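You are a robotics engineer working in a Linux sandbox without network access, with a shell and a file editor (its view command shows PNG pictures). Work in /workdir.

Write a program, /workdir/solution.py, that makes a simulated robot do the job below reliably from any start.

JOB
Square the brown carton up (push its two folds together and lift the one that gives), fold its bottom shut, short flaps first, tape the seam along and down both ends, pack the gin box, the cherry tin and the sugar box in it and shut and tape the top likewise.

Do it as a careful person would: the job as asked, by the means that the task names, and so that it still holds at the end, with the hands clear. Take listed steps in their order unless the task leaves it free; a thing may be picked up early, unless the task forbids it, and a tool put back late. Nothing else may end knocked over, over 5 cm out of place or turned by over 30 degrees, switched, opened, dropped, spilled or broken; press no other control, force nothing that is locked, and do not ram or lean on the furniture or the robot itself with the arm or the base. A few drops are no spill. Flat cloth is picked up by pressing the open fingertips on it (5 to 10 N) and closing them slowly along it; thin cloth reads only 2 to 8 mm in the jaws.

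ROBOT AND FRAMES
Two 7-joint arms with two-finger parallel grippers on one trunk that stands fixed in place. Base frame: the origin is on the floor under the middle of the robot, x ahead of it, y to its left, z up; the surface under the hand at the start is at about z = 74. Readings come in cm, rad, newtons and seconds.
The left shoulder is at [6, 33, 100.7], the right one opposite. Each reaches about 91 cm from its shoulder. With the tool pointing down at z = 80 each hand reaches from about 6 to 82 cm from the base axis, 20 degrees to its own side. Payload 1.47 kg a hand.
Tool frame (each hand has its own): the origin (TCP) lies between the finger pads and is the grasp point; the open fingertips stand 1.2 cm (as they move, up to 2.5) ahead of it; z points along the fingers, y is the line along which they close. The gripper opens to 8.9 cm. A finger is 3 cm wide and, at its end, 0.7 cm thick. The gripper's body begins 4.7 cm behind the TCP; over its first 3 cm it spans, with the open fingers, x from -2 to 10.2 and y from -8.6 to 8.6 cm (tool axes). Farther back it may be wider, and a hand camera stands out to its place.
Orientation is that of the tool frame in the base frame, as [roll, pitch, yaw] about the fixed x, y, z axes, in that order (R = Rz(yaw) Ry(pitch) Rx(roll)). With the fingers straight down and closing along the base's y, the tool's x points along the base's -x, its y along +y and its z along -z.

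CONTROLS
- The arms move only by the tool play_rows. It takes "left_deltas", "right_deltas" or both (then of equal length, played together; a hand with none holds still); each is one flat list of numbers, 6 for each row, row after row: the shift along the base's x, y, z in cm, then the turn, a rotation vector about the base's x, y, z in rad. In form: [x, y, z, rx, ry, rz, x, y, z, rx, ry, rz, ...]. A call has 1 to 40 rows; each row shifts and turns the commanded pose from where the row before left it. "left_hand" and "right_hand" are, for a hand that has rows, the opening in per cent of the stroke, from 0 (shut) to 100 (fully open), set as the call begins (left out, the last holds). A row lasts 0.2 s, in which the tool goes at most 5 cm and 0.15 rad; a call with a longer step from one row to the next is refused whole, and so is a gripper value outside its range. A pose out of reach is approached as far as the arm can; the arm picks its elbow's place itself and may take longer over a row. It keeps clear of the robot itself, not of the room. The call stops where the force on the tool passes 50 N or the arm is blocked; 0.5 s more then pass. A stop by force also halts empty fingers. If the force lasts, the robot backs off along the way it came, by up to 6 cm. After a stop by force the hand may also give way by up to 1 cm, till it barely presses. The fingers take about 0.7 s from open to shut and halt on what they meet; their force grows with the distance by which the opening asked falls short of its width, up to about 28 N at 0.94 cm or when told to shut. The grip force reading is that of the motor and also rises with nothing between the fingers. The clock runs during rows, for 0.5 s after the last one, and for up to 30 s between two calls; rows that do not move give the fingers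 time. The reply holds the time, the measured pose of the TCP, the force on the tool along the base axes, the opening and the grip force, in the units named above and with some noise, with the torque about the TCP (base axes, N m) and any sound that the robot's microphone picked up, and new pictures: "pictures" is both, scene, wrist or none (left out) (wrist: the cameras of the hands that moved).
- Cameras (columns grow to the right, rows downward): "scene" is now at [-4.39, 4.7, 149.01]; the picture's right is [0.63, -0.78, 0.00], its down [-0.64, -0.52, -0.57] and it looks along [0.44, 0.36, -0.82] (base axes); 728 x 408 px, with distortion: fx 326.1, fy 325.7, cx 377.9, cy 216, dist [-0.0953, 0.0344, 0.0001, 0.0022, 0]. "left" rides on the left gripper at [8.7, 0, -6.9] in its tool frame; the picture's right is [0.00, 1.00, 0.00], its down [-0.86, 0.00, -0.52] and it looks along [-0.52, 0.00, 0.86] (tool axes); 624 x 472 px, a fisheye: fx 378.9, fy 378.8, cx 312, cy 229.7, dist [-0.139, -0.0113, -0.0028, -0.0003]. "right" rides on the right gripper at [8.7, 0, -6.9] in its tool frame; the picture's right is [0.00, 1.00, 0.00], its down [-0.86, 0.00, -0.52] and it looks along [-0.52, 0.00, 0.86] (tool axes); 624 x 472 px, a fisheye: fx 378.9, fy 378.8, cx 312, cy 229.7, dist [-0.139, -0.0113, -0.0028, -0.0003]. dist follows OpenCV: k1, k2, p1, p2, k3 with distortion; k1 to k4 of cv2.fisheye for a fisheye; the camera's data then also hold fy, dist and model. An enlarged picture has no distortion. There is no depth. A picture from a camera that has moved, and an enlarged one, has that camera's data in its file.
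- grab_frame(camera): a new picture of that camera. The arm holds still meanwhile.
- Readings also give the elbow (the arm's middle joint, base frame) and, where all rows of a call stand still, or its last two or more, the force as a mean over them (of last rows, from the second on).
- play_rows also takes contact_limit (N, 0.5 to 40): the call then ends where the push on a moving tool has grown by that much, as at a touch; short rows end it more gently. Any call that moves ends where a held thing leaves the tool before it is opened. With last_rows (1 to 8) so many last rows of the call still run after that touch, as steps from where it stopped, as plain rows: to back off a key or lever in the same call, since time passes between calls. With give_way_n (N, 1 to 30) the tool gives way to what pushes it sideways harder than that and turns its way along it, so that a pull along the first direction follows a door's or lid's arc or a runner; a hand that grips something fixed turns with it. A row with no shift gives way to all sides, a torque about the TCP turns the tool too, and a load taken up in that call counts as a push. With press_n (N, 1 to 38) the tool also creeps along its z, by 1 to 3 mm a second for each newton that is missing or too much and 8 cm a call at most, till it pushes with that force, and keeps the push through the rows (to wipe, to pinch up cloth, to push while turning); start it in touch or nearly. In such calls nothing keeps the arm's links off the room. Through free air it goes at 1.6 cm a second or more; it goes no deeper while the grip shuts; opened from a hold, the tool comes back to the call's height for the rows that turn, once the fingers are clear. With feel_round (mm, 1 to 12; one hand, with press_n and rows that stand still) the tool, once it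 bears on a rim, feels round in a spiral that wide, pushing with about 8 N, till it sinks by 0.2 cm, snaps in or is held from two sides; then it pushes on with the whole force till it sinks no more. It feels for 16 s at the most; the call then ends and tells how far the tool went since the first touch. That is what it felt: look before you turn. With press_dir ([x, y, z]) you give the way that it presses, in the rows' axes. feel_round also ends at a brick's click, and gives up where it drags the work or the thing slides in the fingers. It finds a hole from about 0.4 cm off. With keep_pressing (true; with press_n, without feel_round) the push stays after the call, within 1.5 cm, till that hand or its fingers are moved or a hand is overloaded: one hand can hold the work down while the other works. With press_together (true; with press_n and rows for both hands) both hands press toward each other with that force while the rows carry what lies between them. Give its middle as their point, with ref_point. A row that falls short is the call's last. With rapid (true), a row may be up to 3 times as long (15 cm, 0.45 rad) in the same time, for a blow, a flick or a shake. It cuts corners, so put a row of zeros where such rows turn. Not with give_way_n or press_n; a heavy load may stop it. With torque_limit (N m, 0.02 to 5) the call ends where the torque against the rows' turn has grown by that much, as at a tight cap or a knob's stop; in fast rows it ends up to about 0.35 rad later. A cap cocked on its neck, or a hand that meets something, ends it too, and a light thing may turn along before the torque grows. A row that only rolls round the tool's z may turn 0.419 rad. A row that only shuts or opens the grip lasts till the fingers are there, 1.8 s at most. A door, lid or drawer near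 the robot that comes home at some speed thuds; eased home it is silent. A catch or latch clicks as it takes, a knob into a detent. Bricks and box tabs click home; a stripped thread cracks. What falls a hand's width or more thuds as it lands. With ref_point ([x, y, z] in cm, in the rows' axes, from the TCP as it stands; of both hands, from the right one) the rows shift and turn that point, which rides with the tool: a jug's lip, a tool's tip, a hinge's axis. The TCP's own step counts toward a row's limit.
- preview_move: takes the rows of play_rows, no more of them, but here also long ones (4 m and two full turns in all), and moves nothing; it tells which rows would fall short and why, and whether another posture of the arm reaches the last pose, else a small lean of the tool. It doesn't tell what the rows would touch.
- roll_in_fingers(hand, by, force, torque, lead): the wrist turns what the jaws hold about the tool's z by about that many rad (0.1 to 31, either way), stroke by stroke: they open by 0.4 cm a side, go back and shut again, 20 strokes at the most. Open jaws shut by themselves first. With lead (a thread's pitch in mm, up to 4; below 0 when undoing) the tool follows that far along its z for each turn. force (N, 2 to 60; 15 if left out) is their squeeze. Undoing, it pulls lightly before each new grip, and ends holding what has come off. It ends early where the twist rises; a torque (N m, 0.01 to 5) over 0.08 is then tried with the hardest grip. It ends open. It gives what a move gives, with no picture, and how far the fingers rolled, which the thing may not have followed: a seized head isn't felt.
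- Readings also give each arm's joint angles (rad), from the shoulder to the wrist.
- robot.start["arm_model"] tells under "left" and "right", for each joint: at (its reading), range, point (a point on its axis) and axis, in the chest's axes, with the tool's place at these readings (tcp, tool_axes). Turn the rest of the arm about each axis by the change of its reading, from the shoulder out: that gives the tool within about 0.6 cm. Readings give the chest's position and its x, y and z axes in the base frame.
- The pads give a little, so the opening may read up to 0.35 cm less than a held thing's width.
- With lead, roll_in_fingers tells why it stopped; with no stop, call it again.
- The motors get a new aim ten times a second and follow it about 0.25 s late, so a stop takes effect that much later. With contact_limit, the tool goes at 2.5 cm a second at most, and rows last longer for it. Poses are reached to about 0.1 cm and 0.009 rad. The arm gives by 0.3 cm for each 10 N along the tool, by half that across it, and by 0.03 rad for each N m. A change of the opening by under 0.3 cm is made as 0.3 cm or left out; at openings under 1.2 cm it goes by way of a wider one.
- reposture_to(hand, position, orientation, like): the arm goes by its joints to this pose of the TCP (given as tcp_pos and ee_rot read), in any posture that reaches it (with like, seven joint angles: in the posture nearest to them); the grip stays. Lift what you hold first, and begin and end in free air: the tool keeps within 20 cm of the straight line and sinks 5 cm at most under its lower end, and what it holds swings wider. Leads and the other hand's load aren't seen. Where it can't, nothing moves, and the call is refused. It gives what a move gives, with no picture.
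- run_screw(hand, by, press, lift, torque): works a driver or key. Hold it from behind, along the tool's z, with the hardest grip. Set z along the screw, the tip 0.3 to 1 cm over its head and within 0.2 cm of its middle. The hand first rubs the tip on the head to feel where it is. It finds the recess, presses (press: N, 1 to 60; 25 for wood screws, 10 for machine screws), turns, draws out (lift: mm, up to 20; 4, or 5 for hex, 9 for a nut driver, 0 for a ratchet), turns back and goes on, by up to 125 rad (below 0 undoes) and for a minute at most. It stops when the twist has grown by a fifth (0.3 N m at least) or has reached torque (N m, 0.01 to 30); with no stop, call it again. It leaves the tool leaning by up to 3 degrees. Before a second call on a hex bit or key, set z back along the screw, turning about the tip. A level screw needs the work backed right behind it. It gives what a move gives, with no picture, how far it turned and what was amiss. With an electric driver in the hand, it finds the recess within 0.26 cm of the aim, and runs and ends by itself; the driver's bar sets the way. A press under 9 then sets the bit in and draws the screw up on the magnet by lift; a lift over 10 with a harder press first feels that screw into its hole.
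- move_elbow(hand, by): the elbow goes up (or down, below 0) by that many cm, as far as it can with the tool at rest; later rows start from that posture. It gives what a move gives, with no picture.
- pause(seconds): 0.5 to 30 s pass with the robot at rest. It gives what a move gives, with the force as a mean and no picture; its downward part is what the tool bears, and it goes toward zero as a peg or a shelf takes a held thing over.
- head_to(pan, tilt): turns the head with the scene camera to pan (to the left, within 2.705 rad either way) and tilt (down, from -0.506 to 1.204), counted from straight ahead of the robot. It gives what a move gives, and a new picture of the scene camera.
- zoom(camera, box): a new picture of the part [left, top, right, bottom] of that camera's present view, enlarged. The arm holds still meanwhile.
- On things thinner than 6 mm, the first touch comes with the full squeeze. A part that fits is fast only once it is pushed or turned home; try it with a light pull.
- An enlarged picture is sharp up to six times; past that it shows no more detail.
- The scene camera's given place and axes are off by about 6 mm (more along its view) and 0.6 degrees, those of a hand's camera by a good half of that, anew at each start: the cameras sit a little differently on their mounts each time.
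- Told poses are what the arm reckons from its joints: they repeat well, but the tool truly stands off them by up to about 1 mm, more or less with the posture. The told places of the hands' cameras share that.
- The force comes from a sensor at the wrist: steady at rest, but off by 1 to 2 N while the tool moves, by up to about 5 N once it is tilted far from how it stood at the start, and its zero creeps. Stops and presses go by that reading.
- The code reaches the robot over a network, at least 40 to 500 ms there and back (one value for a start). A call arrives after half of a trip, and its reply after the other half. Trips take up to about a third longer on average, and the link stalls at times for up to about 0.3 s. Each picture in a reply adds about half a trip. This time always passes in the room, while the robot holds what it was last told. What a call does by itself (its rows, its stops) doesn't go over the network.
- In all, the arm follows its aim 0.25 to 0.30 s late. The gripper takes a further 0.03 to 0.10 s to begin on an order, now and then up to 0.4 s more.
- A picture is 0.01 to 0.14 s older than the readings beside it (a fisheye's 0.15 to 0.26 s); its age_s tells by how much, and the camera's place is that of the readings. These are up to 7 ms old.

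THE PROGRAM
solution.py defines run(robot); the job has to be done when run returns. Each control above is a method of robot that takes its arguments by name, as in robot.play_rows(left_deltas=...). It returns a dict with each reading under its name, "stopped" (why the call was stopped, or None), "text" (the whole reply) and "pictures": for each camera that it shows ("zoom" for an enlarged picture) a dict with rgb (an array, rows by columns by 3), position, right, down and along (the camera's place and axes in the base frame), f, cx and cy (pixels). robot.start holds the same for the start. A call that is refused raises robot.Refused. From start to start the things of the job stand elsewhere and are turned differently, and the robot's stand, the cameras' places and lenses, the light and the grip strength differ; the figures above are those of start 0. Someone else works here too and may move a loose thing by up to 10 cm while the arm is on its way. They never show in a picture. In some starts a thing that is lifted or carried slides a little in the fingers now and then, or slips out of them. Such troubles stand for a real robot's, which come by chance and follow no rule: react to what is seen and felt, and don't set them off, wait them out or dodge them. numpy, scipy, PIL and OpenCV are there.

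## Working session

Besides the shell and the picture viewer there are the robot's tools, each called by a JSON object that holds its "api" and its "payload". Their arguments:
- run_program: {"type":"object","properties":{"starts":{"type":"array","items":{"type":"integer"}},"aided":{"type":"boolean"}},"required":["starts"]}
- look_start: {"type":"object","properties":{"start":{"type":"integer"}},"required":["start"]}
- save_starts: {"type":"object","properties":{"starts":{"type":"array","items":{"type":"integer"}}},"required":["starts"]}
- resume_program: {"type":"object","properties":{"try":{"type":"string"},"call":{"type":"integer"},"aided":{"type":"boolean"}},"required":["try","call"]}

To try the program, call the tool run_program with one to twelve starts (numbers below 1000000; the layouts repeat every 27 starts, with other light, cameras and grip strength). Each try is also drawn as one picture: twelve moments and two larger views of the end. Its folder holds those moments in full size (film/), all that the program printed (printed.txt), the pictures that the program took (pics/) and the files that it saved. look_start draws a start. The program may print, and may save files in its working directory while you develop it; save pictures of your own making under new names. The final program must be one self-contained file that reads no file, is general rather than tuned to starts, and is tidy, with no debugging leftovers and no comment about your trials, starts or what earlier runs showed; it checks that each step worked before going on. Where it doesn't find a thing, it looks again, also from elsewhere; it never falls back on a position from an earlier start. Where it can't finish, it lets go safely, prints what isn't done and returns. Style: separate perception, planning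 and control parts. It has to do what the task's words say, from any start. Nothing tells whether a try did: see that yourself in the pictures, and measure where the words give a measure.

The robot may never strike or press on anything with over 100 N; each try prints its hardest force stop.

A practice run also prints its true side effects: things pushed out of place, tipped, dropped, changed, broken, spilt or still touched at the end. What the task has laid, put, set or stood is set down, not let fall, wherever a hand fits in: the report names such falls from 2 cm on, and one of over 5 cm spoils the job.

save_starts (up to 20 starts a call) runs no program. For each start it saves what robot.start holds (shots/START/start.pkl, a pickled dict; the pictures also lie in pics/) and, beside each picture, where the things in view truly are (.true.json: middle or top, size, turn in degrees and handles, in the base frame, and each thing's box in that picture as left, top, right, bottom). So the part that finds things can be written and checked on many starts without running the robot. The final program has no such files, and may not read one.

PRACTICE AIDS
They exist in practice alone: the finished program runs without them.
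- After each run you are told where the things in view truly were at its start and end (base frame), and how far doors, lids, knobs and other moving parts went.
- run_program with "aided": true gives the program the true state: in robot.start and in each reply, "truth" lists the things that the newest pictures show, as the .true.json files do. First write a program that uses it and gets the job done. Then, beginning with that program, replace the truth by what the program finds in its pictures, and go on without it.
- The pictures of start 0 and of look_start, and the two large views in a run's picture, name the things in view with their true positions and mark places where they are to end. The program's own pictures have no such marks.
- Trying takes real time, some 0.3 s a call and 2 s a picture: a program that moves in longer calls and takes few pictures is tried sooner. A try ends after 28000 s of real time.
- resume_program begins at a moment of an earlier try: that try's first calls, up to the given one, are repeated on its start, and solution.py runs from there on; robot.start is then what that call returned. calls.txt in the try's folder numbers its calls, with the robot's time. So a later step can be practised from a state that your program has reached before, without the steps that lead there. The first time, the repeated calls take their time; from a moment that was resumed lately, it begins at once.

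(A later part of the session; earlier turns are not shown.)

```bash
cd /workdir; ls; wc -l src/*.py
```

```text
__pycache__
dev
pics
runs
shots
solution.py
src
start0
   122 src/dbg.py
    28 src/final.py
    90 src/p0_base.py
   463 src/p1_see.py
   185 src/p2_arm.py
   520 src/p3_plan.py
   237 src/p4_control.py
   786 src/p5_job.py
    16 src/p6_run.py
  2447 total
```

```bash
cd /workdir; cat src/p5_job.py
```

```text
# ================================================================ the job

TRIES = 7    # for each step


class Job:
    """The steps of the job. Each can be begun anew after a Trouble."""

    def __init__(self, robot):
        self.hands, self.eyes = Hands(robot), Eyes(robot)
        self.shape, self.spot = FLAT, None    # the carton
        self.seen_clearly = None              # its spot as last seen with the arms out of the way
        self.things = {}                      # where the goods and the tape gun lie, or were taken from
        self.seen_twice = None                # the spot of one of them that a second search has borne out
        self.packed, self.mirror = [], None   # the goods in the carton, and which way round their pattern lies
        self.gun_home = None                  # where the tape gun has to go back to
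        self.gun_misses = 0                   # how often in a row the hand has failed to take hold of it

    @property
    def room(self):
        return self.hands.room

    # ---- getting about

    def obstacles(self):
        """What an arm has to stay out of when it swings: the low things on the table, and the carton."""
        out = [Bulk(Spot(self.room.front + 45, 0, 0), (50, 200), 6)]
        if self.spot is not None:
            size = np.abs(self.shape.points).max(0)
            out.append(Bulk(self.spot, size[:2], size[2]))
        return out

    def swing(self, hand, way):
        self.hands.swing(hand, way, self.obstacles())

    def park(self, *hands):
        for hand in hands or HANDS:
            if gap(self.hands.aim[hand], PARK[hand])[0] > 2 and self.hands.holds(hand) != GUN:
                self.swing(hand, [PARK[hand]])

    def choose(self, plan, choices):
        """The first choice whose plan leaves the arms enough room, or else the one that leaves most."""
        margins = []
        for choice in choices:
            margins.append(self.hands.margin(ways_of(plan(choice))))
            if margins[-1] > 3:
                break
        log('choose', np.array(margins))
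        return choices[int(np.argmax(margins))]

    def approach(self, plan, choices):
        """Brings the hands to the start of the best plan(choice), for where the carton is then; gives the choice."""
        for _ in range(3):
            choice = self.choose(plan, choices)
            ways = ways_of(plan(choice))
            for hand in HANDS:
                if hand not in ways:
                    self.park(hand)
            for hand, way in ways.items():
                self.swing(hand, way)
            expected = self.spot
            self.find_carton()
            start = {hand: way[:1] for hand, way in ways_of(plan(choice)).items()}
            off = max(gap(self.hands.aim[hand], way[0])[0] for hand, way in start.items())
            if off < 4 and abs(self.spot.yaw - expected.yaw) < 10:
                if off > 0.6:
                    self.hands.move(start)
                return choice
        raise Trouble('the carton does not stay in its place')

    def withdraw(self):
        """Lets go of the carton and takes the hands clear of it."""
        hands = self.hands
        top = TABLE + max(bulk.top for bulk in self.obstacles())
        for hand in HANDS:
            if not hands.holds(hand) and hands.shut[hand]:
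                hands.grip(hand, hands.width(hand) + 2)
        hands.move({hand: [relieved(hands.aim[hand], hands.force(hand))] for hand in HANDS})
        with suppress(Trouble):
            hands.ease({hand: [lifted(hands.aim[hand], top + REACHES[hands.holds(hand)])] for hand in HANDS}, 20)
        self.park()

    def let_go(self):
        """Sets down whatever the hands hold and takes them away."""
        for action in (self.withdraw, self.put_good_back, self.put_gun_back, self.park):
            try:
                action()
            except Trouble as trouble:
                print(f'While letting go: {trouble}.')

    # ---- looking

    def look(self, candidates, reach=11, swing=30):
        """How well each (shape, spot) fits, near that spot, to what the head camera sees."""
        points = np.vstack([spot.world(shape.points) for shape, spot in candidates])
        size, middle = np.ptp(points, axis=0), (points.min(0) + points.max(0)) / 2
        view = self.eyes.head(block(size + (2 * reach, 2 * reach, 0), middle))
        return [fit(view, shape, spot, reach, swing, self.hands.balls()) for shape, spot in candidates]

    def look_at_table(self):
        return self.eyes.head(block((66, 100, 6), (self.room.front + 23, self.room.left - 43, TABLE + 3)))

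    def find_carton(self):
        """Looks where the carton is. With the arms in the picture, that may only show that it is still there."""
        [match] = self.look([(self.shape, self.spot)])
        check(self, match)
        doubtful = match.hidden > 0.2 or self.spot is self.seen_clearly
        if doubtful and match.kept > 0.85 and (match.hidden > 0.2 or match.spot.distance(self.spot) < 2):
            return
        if doubtful or match.quality < 0.75:
            self.stand_back()
        else:
            self.spot = match.spot

    def stand_back(self):
        """Takes the hands away, for a clear look at the carton."""
        self.park()
        for reach, swing, needed in ((11, 30, 0.75), (20, 80, 0.6)):
            [match] = self.look([(self.shape, self.spot)], reach, swing)
            check(self, match)
            if match.quality > needed:
                self.spot = self.seen_clearly = match.spot
                return
        self.eyes.turn_head()
        raise Trouble('the carton is not to be seen in the shape that it should have')

    def identify(self, candidates):
        """Takes the carton to have that one of the (shape, spot) candidates which explains the picture best."""
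        matches = self.look(candidates)
        best = int(np.argmax([match.weight() for match in matches]))
        log('identify', best, matches[best].spot, np.array([m.quality for m in matches]), np.array([m.cover / matches[best].cover for m in matches]))
        self.shape, near = candidates[best]
        self.spot = matches[best].spot if matches[best].quality > 0.75 else near

    def confirm(self, after, target):
        """Makes sure that the carton has taken on the shape after, near the target."""
        self.identify([(after, target), (self.shape, self.spot)])
        if self.shape is not after:
            raise Trouble('the carton has stayed as it was')

    def look_round(self):
        """Takes note of things that have been moved."""
        view = self.look_at_table()
        for name, spot in self.things.items():
            match = fit(view, SHAPES[name], spot, 12, 45)
            if match.quality > 0.8 and match.spot.distance(spot) > 1:
                log('MOVED', name, spot, match.spot, match.quality)
                self.things[name] = match.spot

    def views_for(self, name):
        """Views in which to search for a thing: from the head, then from above the likeliest places."""
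        self.park()
        yield self.look_at_table()
        hand = 'right' if name == GUN else 'left'
        for spot in (self.things[name], self.spot):
            self.swing(hand, [look_pose([spot.foot], self.room, -90 * SIDES[hand], self.obstacles())])
            self.hands.grip(hand, STROKE)
            yield self.eyes.wrist(hand)

    def locate(self, name):
        """Searches for a thing that is not where it was; gives the shape in which it is seen."""
        for view in self.views_for(name):
            match = find_thing(view, name, self.room, 16)
            if name == GUN:
                standing = fit(view, ON_SIDE, match.spot, 4, 20), fit(view, ON_EDGE, self.things[GUN], 4, 15)
                log('stances', *[(_f(m.quality), _f(m.weight() * 100)) for m in (match, *standing)])
                match = max(match, *standing, key=Match.weight)
            log('find', name, match.spot, match.quality, match.shape is UPTURNED, match.shape is ON_EDGE, match.shape is ON_SIDE)
            if match.quality - match.hidden > 0.55:
                self.things[name] = match.spot
                return match.shape
        raise Trouble(f'the {name} is not to be seen')

    def sight(self, hand, name):
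        """Looks at a thing from the hand that hovers over it. True if it still lies about where it was thought to."""
        expected = self.things[name]
        match = fit(self.eyes.wrist(hand), SHAPES[name], expected, 3, 12)
        log('sight', name, expected, match.spot, match.quality, match.hidden)
        off, trusted = match.spot.distance(expected), expected is self.seen_twice
        self.seen_twice = None
        if match.quality > (0.7 if name == GUN else 0.3 + 0.1 * off) and match.hidden < 0.3 and off < 3.5:
            self.things[name] = match.spot
            return off < 1.5
        if trusted:
            return True
        shape = self.locate(name)
        if self.things[name].distance(expected) < 0.7:
            self.seen_twice = self.things[name]
        if name == GUN:
            self.set_gun_right(shape)
        return False

    def find_all(self):
        """Finds the table, the flat carton, the goods and the tape gun with the head camera."""
        room = self.hands.room = find_room(self.eyes.head())
        self.eyes.edges = room.front, room.left
        view = self.look_at_table()
        for name in SHAPES:
            match = find_thing(view, name, room)
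            if match.quality < 0.55:
                raise Trouble(f'the {name} is not to be seen')
            self.things[name] = match.spot
        near = search(view, FLAT, (room.front - 8, room.back), (room.left - 80, room.left - 10))
        self.spot = fit(view, FLAT, near, 6, 45).spot
        return [('scene', view, name, middle_of(name, spot)) for name, spot in self.things.items()]

    def survey(self):
        """Finds everything, and sets the cameras right by seeing the same things from several sides."""
        self.park()
        self.eyes.fix = dict.fromkeys(self.eyes.fix, np.zeros(6))
        self.eyes.turn_head()
        sightings, first, depth_errors = self.find_all(), dict(self.things), []
        for hand, names in (('left', GOODS), ('right', [GUN])):
            for camera_side in (90, -90):
                points = [middle_of(name, first[name]) for name in names]
                self.swing(hand, [look_pose(points, self.room, camera_side, self.obstacles())])
                self.hands.grip(hand, STROKE)
                view = self.eyes.wrist(hand)
                for name in names:
                    match = fit(view, SHAPES[name], first[name], 5, 10)
                    if match.quality > 0.8:
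                        sightings.append((hand, view, name, middle_of(name, match.spot)))
                        depth_errors += [depth_error(view, match.spot)] if name == GUN else []
            self.park(hand)
        sightings += self.find_all()
        if any(first[name].distance(spot) > 1 for name, spot in self.things.items()):
            raise Trouble('something was moved while the cameras were being set')
        log('sightings', len(sightings))
        self.eyes.fix = calibrate(sightings, depth_errors)
        self.find_all()
        self.gun_home = self.things[GUN]
        check_all(self)

    # ---- making up the carton

    def slide_flat(self):
        """Slides the flat carton to where the hands have room at its folds."""
        hands = self.hands
        for _ in range(2):
            target = flat_target(self.spot, self.room, bulks(self.things))
            log('flat', self.spot, target)
            if target is self.spot:
                return
            planned_from = self.spot
            pitch = self.approach(lambda pitch: plan_slide(self.spot, target, pitch), (0, 10, 20))
            if self.spot.distance(planned_from) < 2:
                plan = plan_slide(self.spot, target, pitch)
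                hands.move(plan['near'], grip=dict(left=0, right=0))
                hands.ease(plan['down'])
                hands.drag(plan['slide'], 6)
                hands.move(plan['up'])
                self.spot = target
                self.find_carton()
            self.look_round()

    def raise_walls(self, pitch):
        hands, plan = self.hands, plan_square(self.shape, self.spot, pitch)
        hands.move(plan['near'], grip=dict(left=0, right=0))
        hands.ease(plan['down'])
        zero = hands.forces()
        hands.move(plan['push'], step=0.5)
        show(hands, 'push')
        if hands.squeeze(self.spot.across, zero) < 6 * squeezed(self.shape.angle):
            raise Trouble('the folds are not between the hands')
        hands.move(plan['lift'], step=1.0)
        show(hands, 'lift'); truth(hands)
        plan = plan_square(self.shape, self.spot, pitch, hands.press(['right'], -Z, 14, 4.0, zero)['right'])
        show(hands, 'pressed'); truth(hands)
        hands.move(plan['leave'], step=2.0)
        show(hands, 'leave'); truth(hands)
        hands.move(plan['bend'], step=1.0)
        show(hands, 'bend'); truth(hands)
        if (hands.force('right') - zero['right'])[2] < 5:
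            raise Trouble('the fold has slipped from the finger')
        hands.wait(6)
        hands.move(plan['back'], step=2)

    def square(self):
        if self.shape is FLAT:
            self.slide_flat()
        planned_from = self.spot
        pitch = self.approach(lambda pitch: plan_square(self.shape, self.spot, pitch), (0, 6, 12, 18))
        if self.spot.distance(planned_from) > 2:
            raise Trouble('the carton was moved')
        try:
            self.raise_walls(pitch)
            self.confirm(Carton(LYING, OPEN, OPEN), squared_spot(self.shape, self.spot))
        except Trouble:
            self.withdraw()
            self.identify([(shape, self.spot) for shape in [FLAT, *map(Sleeve, range(6, 79, 3))]])
            raise

    def tip(self, after, target):
        """Sets the carton down at the target; tipped a quarter turn forward if after, its shape then, is another."""
        hands = self.hands
        angle, pitches = (0, (0, 12, 24)) if after is self.shape else (90, (60, 70, 50, 42, 34, 26, 78, 18))
        pitch = self.approach(lambda pitch: plan_tip(self.shape, self.spot, target, pitch, angle), pitches)
        plan = plan_tip(self.shape, self.spot, target, pitch, angle)
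        hands.ease(plan['down'], grip=dict(left=CLAMP, right=CLAMP))
        zero = hands.forces()
        hands.move(plan['clamp'], step=0.5)
        show(hands, 'clamp')
        if hands.squeeze(self.spot.across, zero) < 4:
            raise Trouble('the carton is not between the hands')
        try:
            hands.move(plan['turn'], step=2, turn_step=0.1, carrying=True)
            hands.move(plan['lower'], step=0.5)
            show(hands, 'lower')
            if hands.squeeze(target.across, zero) < 3:
                raise Trouble('it has slipped from between the hands')
            hands.move(plan['release'], step=0.6)
< truncated lines 312-466 >
... plan_for(*self.choose(lambda slant: plan_for(*slant), slants))
        log('shove', gun, shove_way(stance, gun, home), slants[0]); snap(self)
        self.swing('right', ways_of(plan)['right'])
        hands.grip('right', 0)
        hands.ease(plan['near'], 4)
        if hands.move(plan['down'], contact_limit=3):
            raise Trouble('the tape gun is not under the fingers')
        with suppress(Trouble):    # it may topple from under the fingers
            hands.drag(plan['slide'], 8)
        show(hands, 'shoved'); snap(self)
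        self.withdraw()

    def set_gun_right(self, stance):
        """Lays the tape gun so that the hand can take it up for work. An upturned one is stood on its edge,
        where the hand can change over to its right side."""
        layout = partial(gun_layout, self.gun_home, self.room)
        if stance is ON_SIDE or self.gun_misses > 1:
            self.gun_misses = min(self.gun_misses, 1)
            self.shove_gun(stance)
            stance = self.locate(GUN)
        if stance is ON_SIDE:
            raise Trouble('the tape gun has not toppled')
        if stance is not ON_EDGE and not self.can_take_gun():
            side = -1 if stance is UPTURNED else 1
            self.move_gun(stance, stance, [layout()], [(side, 0, 0), (side, 0, 180), (side, 25, 0), (side, 45, 0)])
        if stance is UPTURNED:
            self.move_gun(UPTURNED, ON_EDGE, [layout(30), layout(15), layout(0)], [(-1, 45, 0)])
            stance = self.locate(GUN)
        if stance is ON_EDGE:
            self.move_gun(ON_EDGE, RIGHT_SIDE_UP, [layout()], [(1, 45, 0)])

    def set_gun_down(self, down, opening=5.5):
        """Lowers the tape gun till the table bears it, and lets go. It may hang lower than it was grasped."""
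        hands, zero = self.hands, self.hands.forces()
        hands.move(down, contact_limit=8)
        hands.press(['right'], -Z, 4, 2 + gap(hands.aim['right'], down['right'][-1])[0], zero)
        show(hands, 'laid')
        hands.release('right', opening)

    def hover_over_gun(self):
        """Brings the right hand over the tape gun, in a posture for taping, and sees that the gun lies ready there."""
        for _ in range(4):
            taking = ways_of(plan_gun(self.things[GUN], self.room))['right'][1:]
            whole = taking + ways_of(plan_tape(self.shape, self.spot))['right']
            self.swing('right', whole if self.hands.margin(dict(right=whole)) > 0 else taking)
            self.hands.grip('right', 5.5)
            if self.sight('right', GUN):
                return
        raise Trouble('the tape gun does not stay in its place')

    def take_gun(self):
        """Takes the tape gun up; gives its seat in the hand."""
        hands = self.hands
        if self.gun_misses > 1:
            self.set_gun_right(self.locate(GUN))
        self.hover_over_gun()
        plan = plan_gun(self.things[GUN], self.room)
        hands.move(plan['near'])
        self.gun_misses += 1
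        hands.ease(dict(right=plan['behind']['right'] + plan['down']['right']), 5, slack=1.2)
        hands.press(['right'], -Z, 4, 1.6)
        hands.move(dict(right=[shifted(hands.aim['right'], Z * 0.33)]))    # the fingertips advance as they close
        hands.take('right', GUN, GUN_LOAD)
        self.gun_misses = 0
        show(hands, 'gripped')
        seat = self.gun_seat()
        hands.move(plan['up'], step=2.5)
        return seat

    def carry_gun(self, way):
        """Takes the gun to the start of the way: straight there, unless the arm needs another posture for the way."""
        if self.hands.can_follow('right', way):
            self.hands.move(dict(right=way[:1]), step=2.5, turn_step=0.1)
        else:
            log('The gun has to swing', self.hands.joints('right'))
            self.swing('right', way)

    def ready_gun(self):
        """Brings the gun beside the carton; gives the force read in free air, with it slanted and upright."""
        weights, plan = [], plan_tape(self.shape, self.spot)
        self.carry_gun(ways_of(plan)['right'])
        for stage in ('slanted', 'upright'):
            self.hands.move(plan[stage], step=2.5, turn_step=0.1, rest=3)
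            weights.append((self.hands.aim['right'][1] @ GRASP_AXES.T, self.hands.force('right')))
        log('weights', weights[0][1], weights[1][1], self.hands.joints('right')); slip(self.hands)
        return weights

    def tape(self):
        """Holds the long flaps shut and lays a strip up the far wall, along the seam and down the near wall."""
        hands = self.hands
        self.put_gun_back()
        self.stand_back()
        if hands.margin(ways_of(plan_tape(self.shape, self.spot))) < -2:
            self.tip(self.shape, self.taping_place())
            self.stand_back()
        seat = self.take_gun()
        roller = Roller(hands, self.ready_gun())
        pitch = self.approach(lambda pitch: plan_hold(self.shape, self.spot, pitch), (18, 26, 10))
        hold, plan = plan_hold(self.shape, self.spot, pitch), plan_tape(self.shape, self.spot)
        track = seam_track(self.shape, self.spot)
        hands.grip('left', 6)
        zero = hands.forces()
        hands.ease(hold['down'], 25)
        hands.ease(hold['shut'], 25, grip=dict(left=4))
        hands.press(['left'], -Z, 12, 1.0, zero)
        show(hands, 'held'); truth(hands)
        hands.move(plan['above'], step=2)
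        slide = self.gun_seat() - seat
        log('seat', seat, slide)
        if not hands.holds('right') or np.hypot(slide[0] / 1.5, slide[2]) > 0.9:
            raise Trouble('the tape gun has slid in the fingers')
        hands.ease(plan['enter'], 4)
        if not roller.feel(track['far_wall'][:1]):
            raise Trouble('the roller does not meet the carton')
        hands.heard('rip')
        roller.feel(track['far_wall'][1:])
        roller.climb(track['far_edge'])
        begun = hands.heard('rip')
        roller.feel(track['start'])
        self.shape = self.shape.with_flaps(SHUT)
        hands.move(hold['lift'], step=1.0, grip=dict(left=4.6))
        hands.move(hold['aside'], step=1.5, grip=dict(left=0))
        hands.press(['left'], -Z, 10, 3.0)
        show(hands, 'aside'); truth(hands); slip(hands)
        roller.feel(track['seam'])
        roller.run(track['near_edge'])
        roller.feel(track['near_wall'])
        slip(hands)
        cut = hands.heard('snap') or any(roller.run([mark]) or hands.heard('snap') for mark in track['cut'])
        hands.move(plan['leave'], step=2)
        hands.move(hold['up'])
        if not (begun and cut):
            raise Trouble('the tape was not cut' if begun else 'the tape did not take on the far wall')
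        self.check_tape()

    def check_tape(self):
        self.stand_back()
        if min(taped_share(self.eyes.head(self.spot.world(self.shape.points * 1.2)), self.shape, self.spot)) < 0.7:
            raise Trouble('the strip is not all there')

    def put_gun_back(self):
        """Lays the gun down in its place, if the hand holds it. It may hang lower than it was grasped."""
        hands = self.hands
        if not hands.holds('right'):
            return
        self.things[GUN] = self.gun_home
        plan = plan_gun(self.gun_home, self.room)
        hands.move(plan_tape(self.shape, self.spot)['slanted'], step=2.5, turn_step=0.1)
        self.carry_gun(ways_of(plan)['right'])
        hands.move(plan['over'], step=2.5)
        slip(hands)
        self.set_gun_down(plan['down'])
        hands.move({'right': plan['over']['right'][1:]})

    def return_gun(self):
        """Lays the gun where it was taken from; takes it up again if it has come to lie elsewhere."""
        for _ in range(3):
            self.put_gun_back()
            if not self.sight('right', GUN):
                self.hover_over_gun()
            gun, home = self.things[GUN], self.gun_home
            if gun.distance(home) < 3 and abs(wrap(gun.yaw - home.yaw)) < 15:
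                return
            self.take_gun()
        raise Trouble('the tape gun is not back in its place')

    # ---- packing

    def tip_on_end(self):
        self.look_round()
        target = packing_target(self.room, bulks(self.things))
        self.tip(Carton(ON_END, OPEN, SHUT), Spot(max(target.x, 48), target.y, 0))

    def tip_upright(self):
        self.tip(Carton(LENGTHWISE, OPEN, SHUT), packing_target(self.room, bulks(self.things)))

    def around(self, name):
        """All that stands round a good."""
        others = {other: spot for other, spot in self.things.items() if other != name}
        return bulks(others) + fixtures(self.room) + self.obstacles()[1:]

    def choose_grasp(self, name, spot, needed):
        """A way to take a good up at the spot that leaves the hand and the arm the needed room, if there is one."""
        for grasp in grasps(name, spot, self.around(name), needed)[:6]:
            if self.hands.margin(ways_of(plan_pick(name, grasp))) > 0.6 + needed:
                return grasp

    def choose_drag(self, name):
        """Which good to slide where, for the hand to get at the named one."""
        spot = self.things[name]
        for target in drag_targets(name, spot, self.room, self.around(name)):
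            if self.choose_grasp(name, target, 1.5):
                return name, target
        for other in sorted(set(self.things) - {name, GUN}, key=lambda other: spot.distance(self.things[other])):
            start = self.things[other]
            for target in drag_targets(other, start, self.room, self.around(other)):
                if target.distance(spot) > start.distance(spot) + 7:
                    return other, target
        raise Trouble(f'there is no getting at the {name}')

    def drag(self, name, target):
        hands = self.hands
        log('drag', name, self.things[name], target)
        slants = [(lean, pitch) for lean in (10, 22) for pitch in (10, 22, 34, 44)]
        slant = self.choose(lambda slant: plan_drag(name, self.things[name], target, *slant), slants)
        plan = plan_drag(name, self.things[name], target, *slant)
        self.swing('left', ways_of(plan)['left'])
        hands.move(plan['over'], grip=dict(left=STROKE))
        if self.sight('left', name):
            plan = plan_drag(name, self.things[name], target, *slant)
            hands.move(plan['near'], grip=dict(left=0), rest=3)
            hands.ease(plan['down'], 5, slack=1.0)
            hands.drag(plan['slide'], 6)
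            self.things[name] = target
            hands.move(plan['up'])

    def pick(self, name):
        """Takes a good up, after making room for the hand if need be."""
        hands, opening = self.hands, GOODS[name][1] + 1.5
        for _ in range(8):
            grasp = self.choose_grasp(name, self.things[name], 0.4)
            log('grasp', name, grasp)
            if grasp is None:
                self.drag(*self.choose_drag(name))
                continue
            plan = plan_pick(name, grasp)
            self.swing('left', ways_of(plan)['left'])
            hands.move(plan['over'], grip=dict(left=opening))
            if self.sight('left', name):
                break
            if self.in_carton(name):
                return
        else:
            raise Trouble(f'the {name} could not be got at')
        seen = self.things[name]
        self.things[name] = Spot(seen.x, seen.y, grasp.yaw + wrap(seen.yaw - grasp.yaw, SHAPES[name].period))
        plan = plan_pick(name, self.things[name])
        hands.move(plan['near'])
        hands.ease(plan['down'], 5)
        hands.take('left', name)
        hands.move(plan['up'])
        show(hands, 'picked'); in_hand(self, name)

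    def put_good_back(self):
        hands, name = self.hands, self.hands.holds('left')
        if name is None:
            return
        plan = plan_pick(name, self.things[name])
        self.swing('left', ways_of(plan)['left'])
        hands.move(plan['over'])
        hands.move(plan['down'], contact_limit=4)
        hands.release('left', GOODS[name][1] + 1.5)
        hands.move(plan['up'])

    def place(self, name):
        hands = self.hands
        self.approach(lambda _: plan_place(name, self.spot, self.mirror), [None])
        in_hand(self, name)
        plan = plan_place(name, self.spot, self.mirror)
        hands.move(plan['near'])
        hands.ease(plan['down'], 5, slack=1.5)
        show(hands, 'down')
        if not hands.holds('left'):
            raise Trouble(f'the {name} has slipped out')
        hands.release('left', GOODS[name][1] + 0.6)
        hands.move(plan['up'], step=2)
        self.things[name] = slot(name, self.spot, self.mirror)
        share = share_seen(self.eyes.wrist('left'), name, self.things[name], FLOOR)
        log('seen', share); goods(self)
        if share < 0.2:
            self.locate(name)

    def pack(self, name):
        self.put_good_back()
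        self.stand_back()
        if self.mirror is None:
            self.mirror = max(MIRRORS, key=lambda mirror: min(
                self.hands.margin(ways_of(plan_place(good, self.spot, mirror))) for good in SLOTS))
        if not self.in_carton(name):
            self.pick(name)
        if self.hands.holds('left'):
            self.place(name)
        if not self.in_carton(name):
            raise Trouble(f'the {name} is not in the carton')
        del self.things[name]
        self.packed.append(name)

    def in_carton(self, name):
        return np.all(np.abs(self.spot.local(self.things[name].foot)[:2]) < (LONG, SHORT))

    def parts(self):
        """The parts of the job in their order, each with its steps."""
        return [
            ('finding the things', [self.survey]),
            ('squaring the carton up', [self.square]),
            ('folding its bottom shut', [self.stand_up, self.fold_short_flaps, self.turn_for_taping,
                                         self.fold_long_flaps]),
            ('taping its bottom', [self.tape]),
            ('laying the tape gun aside', [self.return_gun]),
            ('turning it over', [self.tip_on_end, self.tip_upright]),
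            *[(f'packing the {name}', [partial(self.pack, name)]) for name in SLOTS],
            ('folding its top shut', [self.turn_for_folding, self.fold_short_flaps, self.turn_for_taping,
                                      partial(self.fold_long_flap, 'right'), partial(self.fold_long_flap, 'left')]),
            ('taping its top', [self.tape]),
            ('putting the tape gun back', [self.return_gun]),
            ('taking the hands away', [self.park]),
        ]

    def achieve(self, step):
        """Does a step, and begins it anew if it runs into trouble."""
        for attempt in range(1, TRIES + 1):
            try:
                if attempt > 1:
                    self.withdraw()
                return step()
            except (Trouble, self.hands.robot.Refused) as trouble:
                if attempt == TRIES:
                    raise
                print(f'Beginning a step anew: {trouble}.')
                troubled(self)
```

```bash
cd /workdir; sed -n 310,468p src/p5_job.py
```

```text
                raise Trouble('it has slipped from between the hands')
            hands.move(plan['release'], step=0.6)
            hands.move(plan['up'])
        except Trouble as trouble:
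            print(f'While tipping the carton: {trouble}.')
            self.withdraw()
            self.confirm(after, target)
        else:
            self.shape, self.spot = after, target
            self.find_carton()

    def stand_up(self):
        self.look_round()
        self.tip(Carton(CROSSWISE, OPEN, OPEN), folding_target(self.room, bulks(self.things)))

    def bend_flaps(self, plan_for, dwell, flaps):
        """Both hands bend a pair of flaps at once."""
        hands = self.hands
        plan = plan_for(self.approach(plan_for, (0, 5, 10)))
        hands.ease(plan['down'], grip=dict(left=0, right=0))
        zero = hands.forces()
        hands.ease(plan['bend'], 25, step=0.9)
        show(hands, 'bent'); truth(hands)
        if min(hands.force(hand)[2] - zero[hand][2] for hand in HANDS) < 1.5:
            raise Trouble('a flap was missed')
        hands.wait(dwell)
        hands.move(plan['back'], step=1.5)
        hands.move(plan['up'])
        self.shape = self.shape.with_flaps(flaps)

    def fold_short_flaps(self):
        """Bends them well past level, as far as the goods allow, since they spring back."""
        deepest = 112 if self.packed else 130
        self.bend_flaps(lambda pitch: plan_short_flaps(self.shape, self.spot, pitch, deepest), 4, SHORTS_FOLDED)

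    def fold_long_flaps(self):
        self.bend_flaps(lambda pitch: plan_long_flaps(self.shape, self.spot, pitch), 0.5, FOLDED)

    def fold_long_flap(self, hand):
        """Folds one long flap of the full carton; under the first, the other hand holds the short flaps down."""
        hands, first = self.hands, hand == 'right'
        self.stand_back()

        def plan_for(pitch):
            plan = plan_long_flap(self.shape, self.spot, hand, pitch)
            return {**plan, 'pin': ways_of(plan_pin(self.shape, self.spot))} if first else plan
        pitch = self.approach(plan_for, (12, 20, 4))
        pin = plan_pin(self.shape, self.spot)
        if first:
            hands.move(pin['near'], grip=dict(left=STROKE))
            hands.ease(pin['down'], 15)
            show(hands, 'pinned')
        hands.ease(plan_for(pitch)['down'], grip={hand: 0})
        zero = hands.forces()
        plan = plan_long_flap(self.shape, self.spot, hand, pitch, hands.press([hand], -Z, 11, 1.4)[hand] - 0.2)
        hands.ease(plan['bend'], 16, step=0.8)
        show(hands, 'bent'); truth(hands)
        if hands.force(hand)[2] - zero[hand][2] < 1.5:
            raise Trouble('a flap was missed')
        hands.wait(2)
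        hands.move(plan['back'], step=1.5)
        hands.move(plan['up'])
        if first:
            hands.move(pin['up'])
        self.shape = self.shape.with_flaps(ONE_LONG_FOLDED if first else FOLDED)

    def turn(self, stance, target):
        """Turns the carton a quarter round by a long flap, into the stance."""
        hands = self.hands
        if self.shape.stance is not stance:
            self.shape = Carton(stance, self.shape.flaps, self.shape.other_flaps)
            self.spot = Spot(self.spot.x, self.spot.y, self.spot.yaw - 90)
        pitch = self.approach(lambda pitch: plan_turn(self.shape, self.spot, target, pitch), (0, 12, 24))
        plan = plan_turn(self.shape, self.spot, target, pitch)
        hands.grip('right', 4)
        hands.ease(plan['down'])
        if not 0.15 < hands.grip('right', 0) < 0.8:
            raise Trouble('the flap is not between the fingers')
        self.spot = self.spot.toward(target, 0.5)
        hands.move(plan['turn'], step=1.5, turn_step=0.1, carrying=True)
        show(hands, 'turned')
        hands.grip('right', 3)
        hands.move(plan['up'])
        self.spot = target
        self.find_carton()
        if self.spot.distance(target) > 3 or abs(self.spot.yaw - target.yaw) > 10:
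            raise Trouble('the carton has not turned with the hand')

    def taping_place(self):
        self.look_round()
        shut = Carton(LENGTHWISE, SHUT, self.shape.other_flaps)

        def plan_for(spot):
            return {**plan_tape(shut, spot), 'hold': ways_of(plan_hold(shut, spot, 18))}
        return self.choose(plan_for, tape_targets(self.room, self.things))

    def turn_for_taping(self):
        self.turn(LENGTHWISE, self.taping_place())

    def turn_for_folding(self):
        self.turn(CROSSWISE, folding_target(self.room, bulks(self.things)))

    # ---- taping

    def gun_seat(self):
        """How far off its planned place in the hand the tape gun is seen."""
        place, tool = self.hands.pose('right')
        axes = tool @ GRASP_AXES.T
        return hub_offset(self.eyes.wrist('right'), place - axes @ GRASP, axes)

    def clear_of_carton(self, poses, opening=5.5):
        return min(clearance(hand_points(pose, opening), self.obstacles()[1:]) for pose in poses) > 0.5

    def can_take_gun(self):
        """Whether the tape gun lies so that the hand can take it up for work."""
        gun, home = self.things[GUN], self.gun_home
        plan = plan_gun(gun, self.room)
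        return (abs(wrap(gun.yaw)) < 45 and gun.y > home.y - 7 and self.clear_of_carton(plan['down']['right'])
                and self.hands.margin(ways_of(plan)) > 0)

    def move_gun(self, stance, after, targets, holds):
        """Sets the tape gun down anew: from its stance into another, at one of the targets, by one of the holds."""
        hands, gun = self.hands, self.things[GUN]
        holds = [hold for hold in holds if self.clear_of_carton(plan_handle(stance, gun, *hold)['down']['right'])]
        if not holds:
            self.gun_misses += 2
            raise Trouble('the tape gun lies too near to the carton')
        hold = self.choose(lambda hold: plan_handle(stance, gun, *hold), holds)
        target = self.choose(lambda target: plan_handle(after, target, *hold), targets)
        take, lay = plan_handle(stance, gun, *hold), plan_handle(after, target, *hold)
        log('move gun', gun, target, hold)
        taking, laying = ways_of(take)['right'], lay['up']['right'] + ways_of(lay)['right'][::-1][1:]
        self.swing('right', taking + laying if hands.margin(dict(right=taking + laying)) > 0 else taking)
        hands.move(take['over'], grip=dict(right=5.5), rest=2)
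        self.gun_misses += 1
        hands.ease(take['down'], 4, slack=1.0)
        hands.take('right', GUN, loose_load(stance, gun, hands.aim['right']))
        self.gun_misses = 0
        hands.move(take['up'], step=2, carrying=True)
        show(hands, 'lifted'); snap(self)
        self.carry_gun(laying)
        show(hands, 'swung'); snap(self)
        self.set_gun_down(lay['down'], 7.5 if after is ON_EDGE else 5.5)
        snap(self)
        hands.move({'right': lay['over']['right'][::-1]})
        self.things[GUN] = target
        snap(self)

    def shove_gun(self, stance):
        """Slides the tape gun out into the open, where it comes to lie flat; it may be leaning on something."""
        hands, gun, home = self.hands, self.things[GUN], self.gun_home
        if gun.world((ROLL[0], 0, 0))[1] < home.y - 16:
            raise Trouble('the tape gun lies among other things')
        plan_for = partial(plan_shove, gun, shove_way(stance, gun, home))
        slants = [(lean, pitch) for lean in (8, 25, 40) for pitch in (0, 20, 35)]
        slants = [slant for slant in slants if self.clear_of_carton(plan_for(*slant)['down']['right'], 0)] or slants[6:]
        plan = plan_for(*self.choose(lambda slant: plan_for(*slant), slants))
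        log('shove', gun, shove_way(stance, gun, home), slants[0]); snap(self)
        self.swing('right', ways_of(plan)['right'])
```

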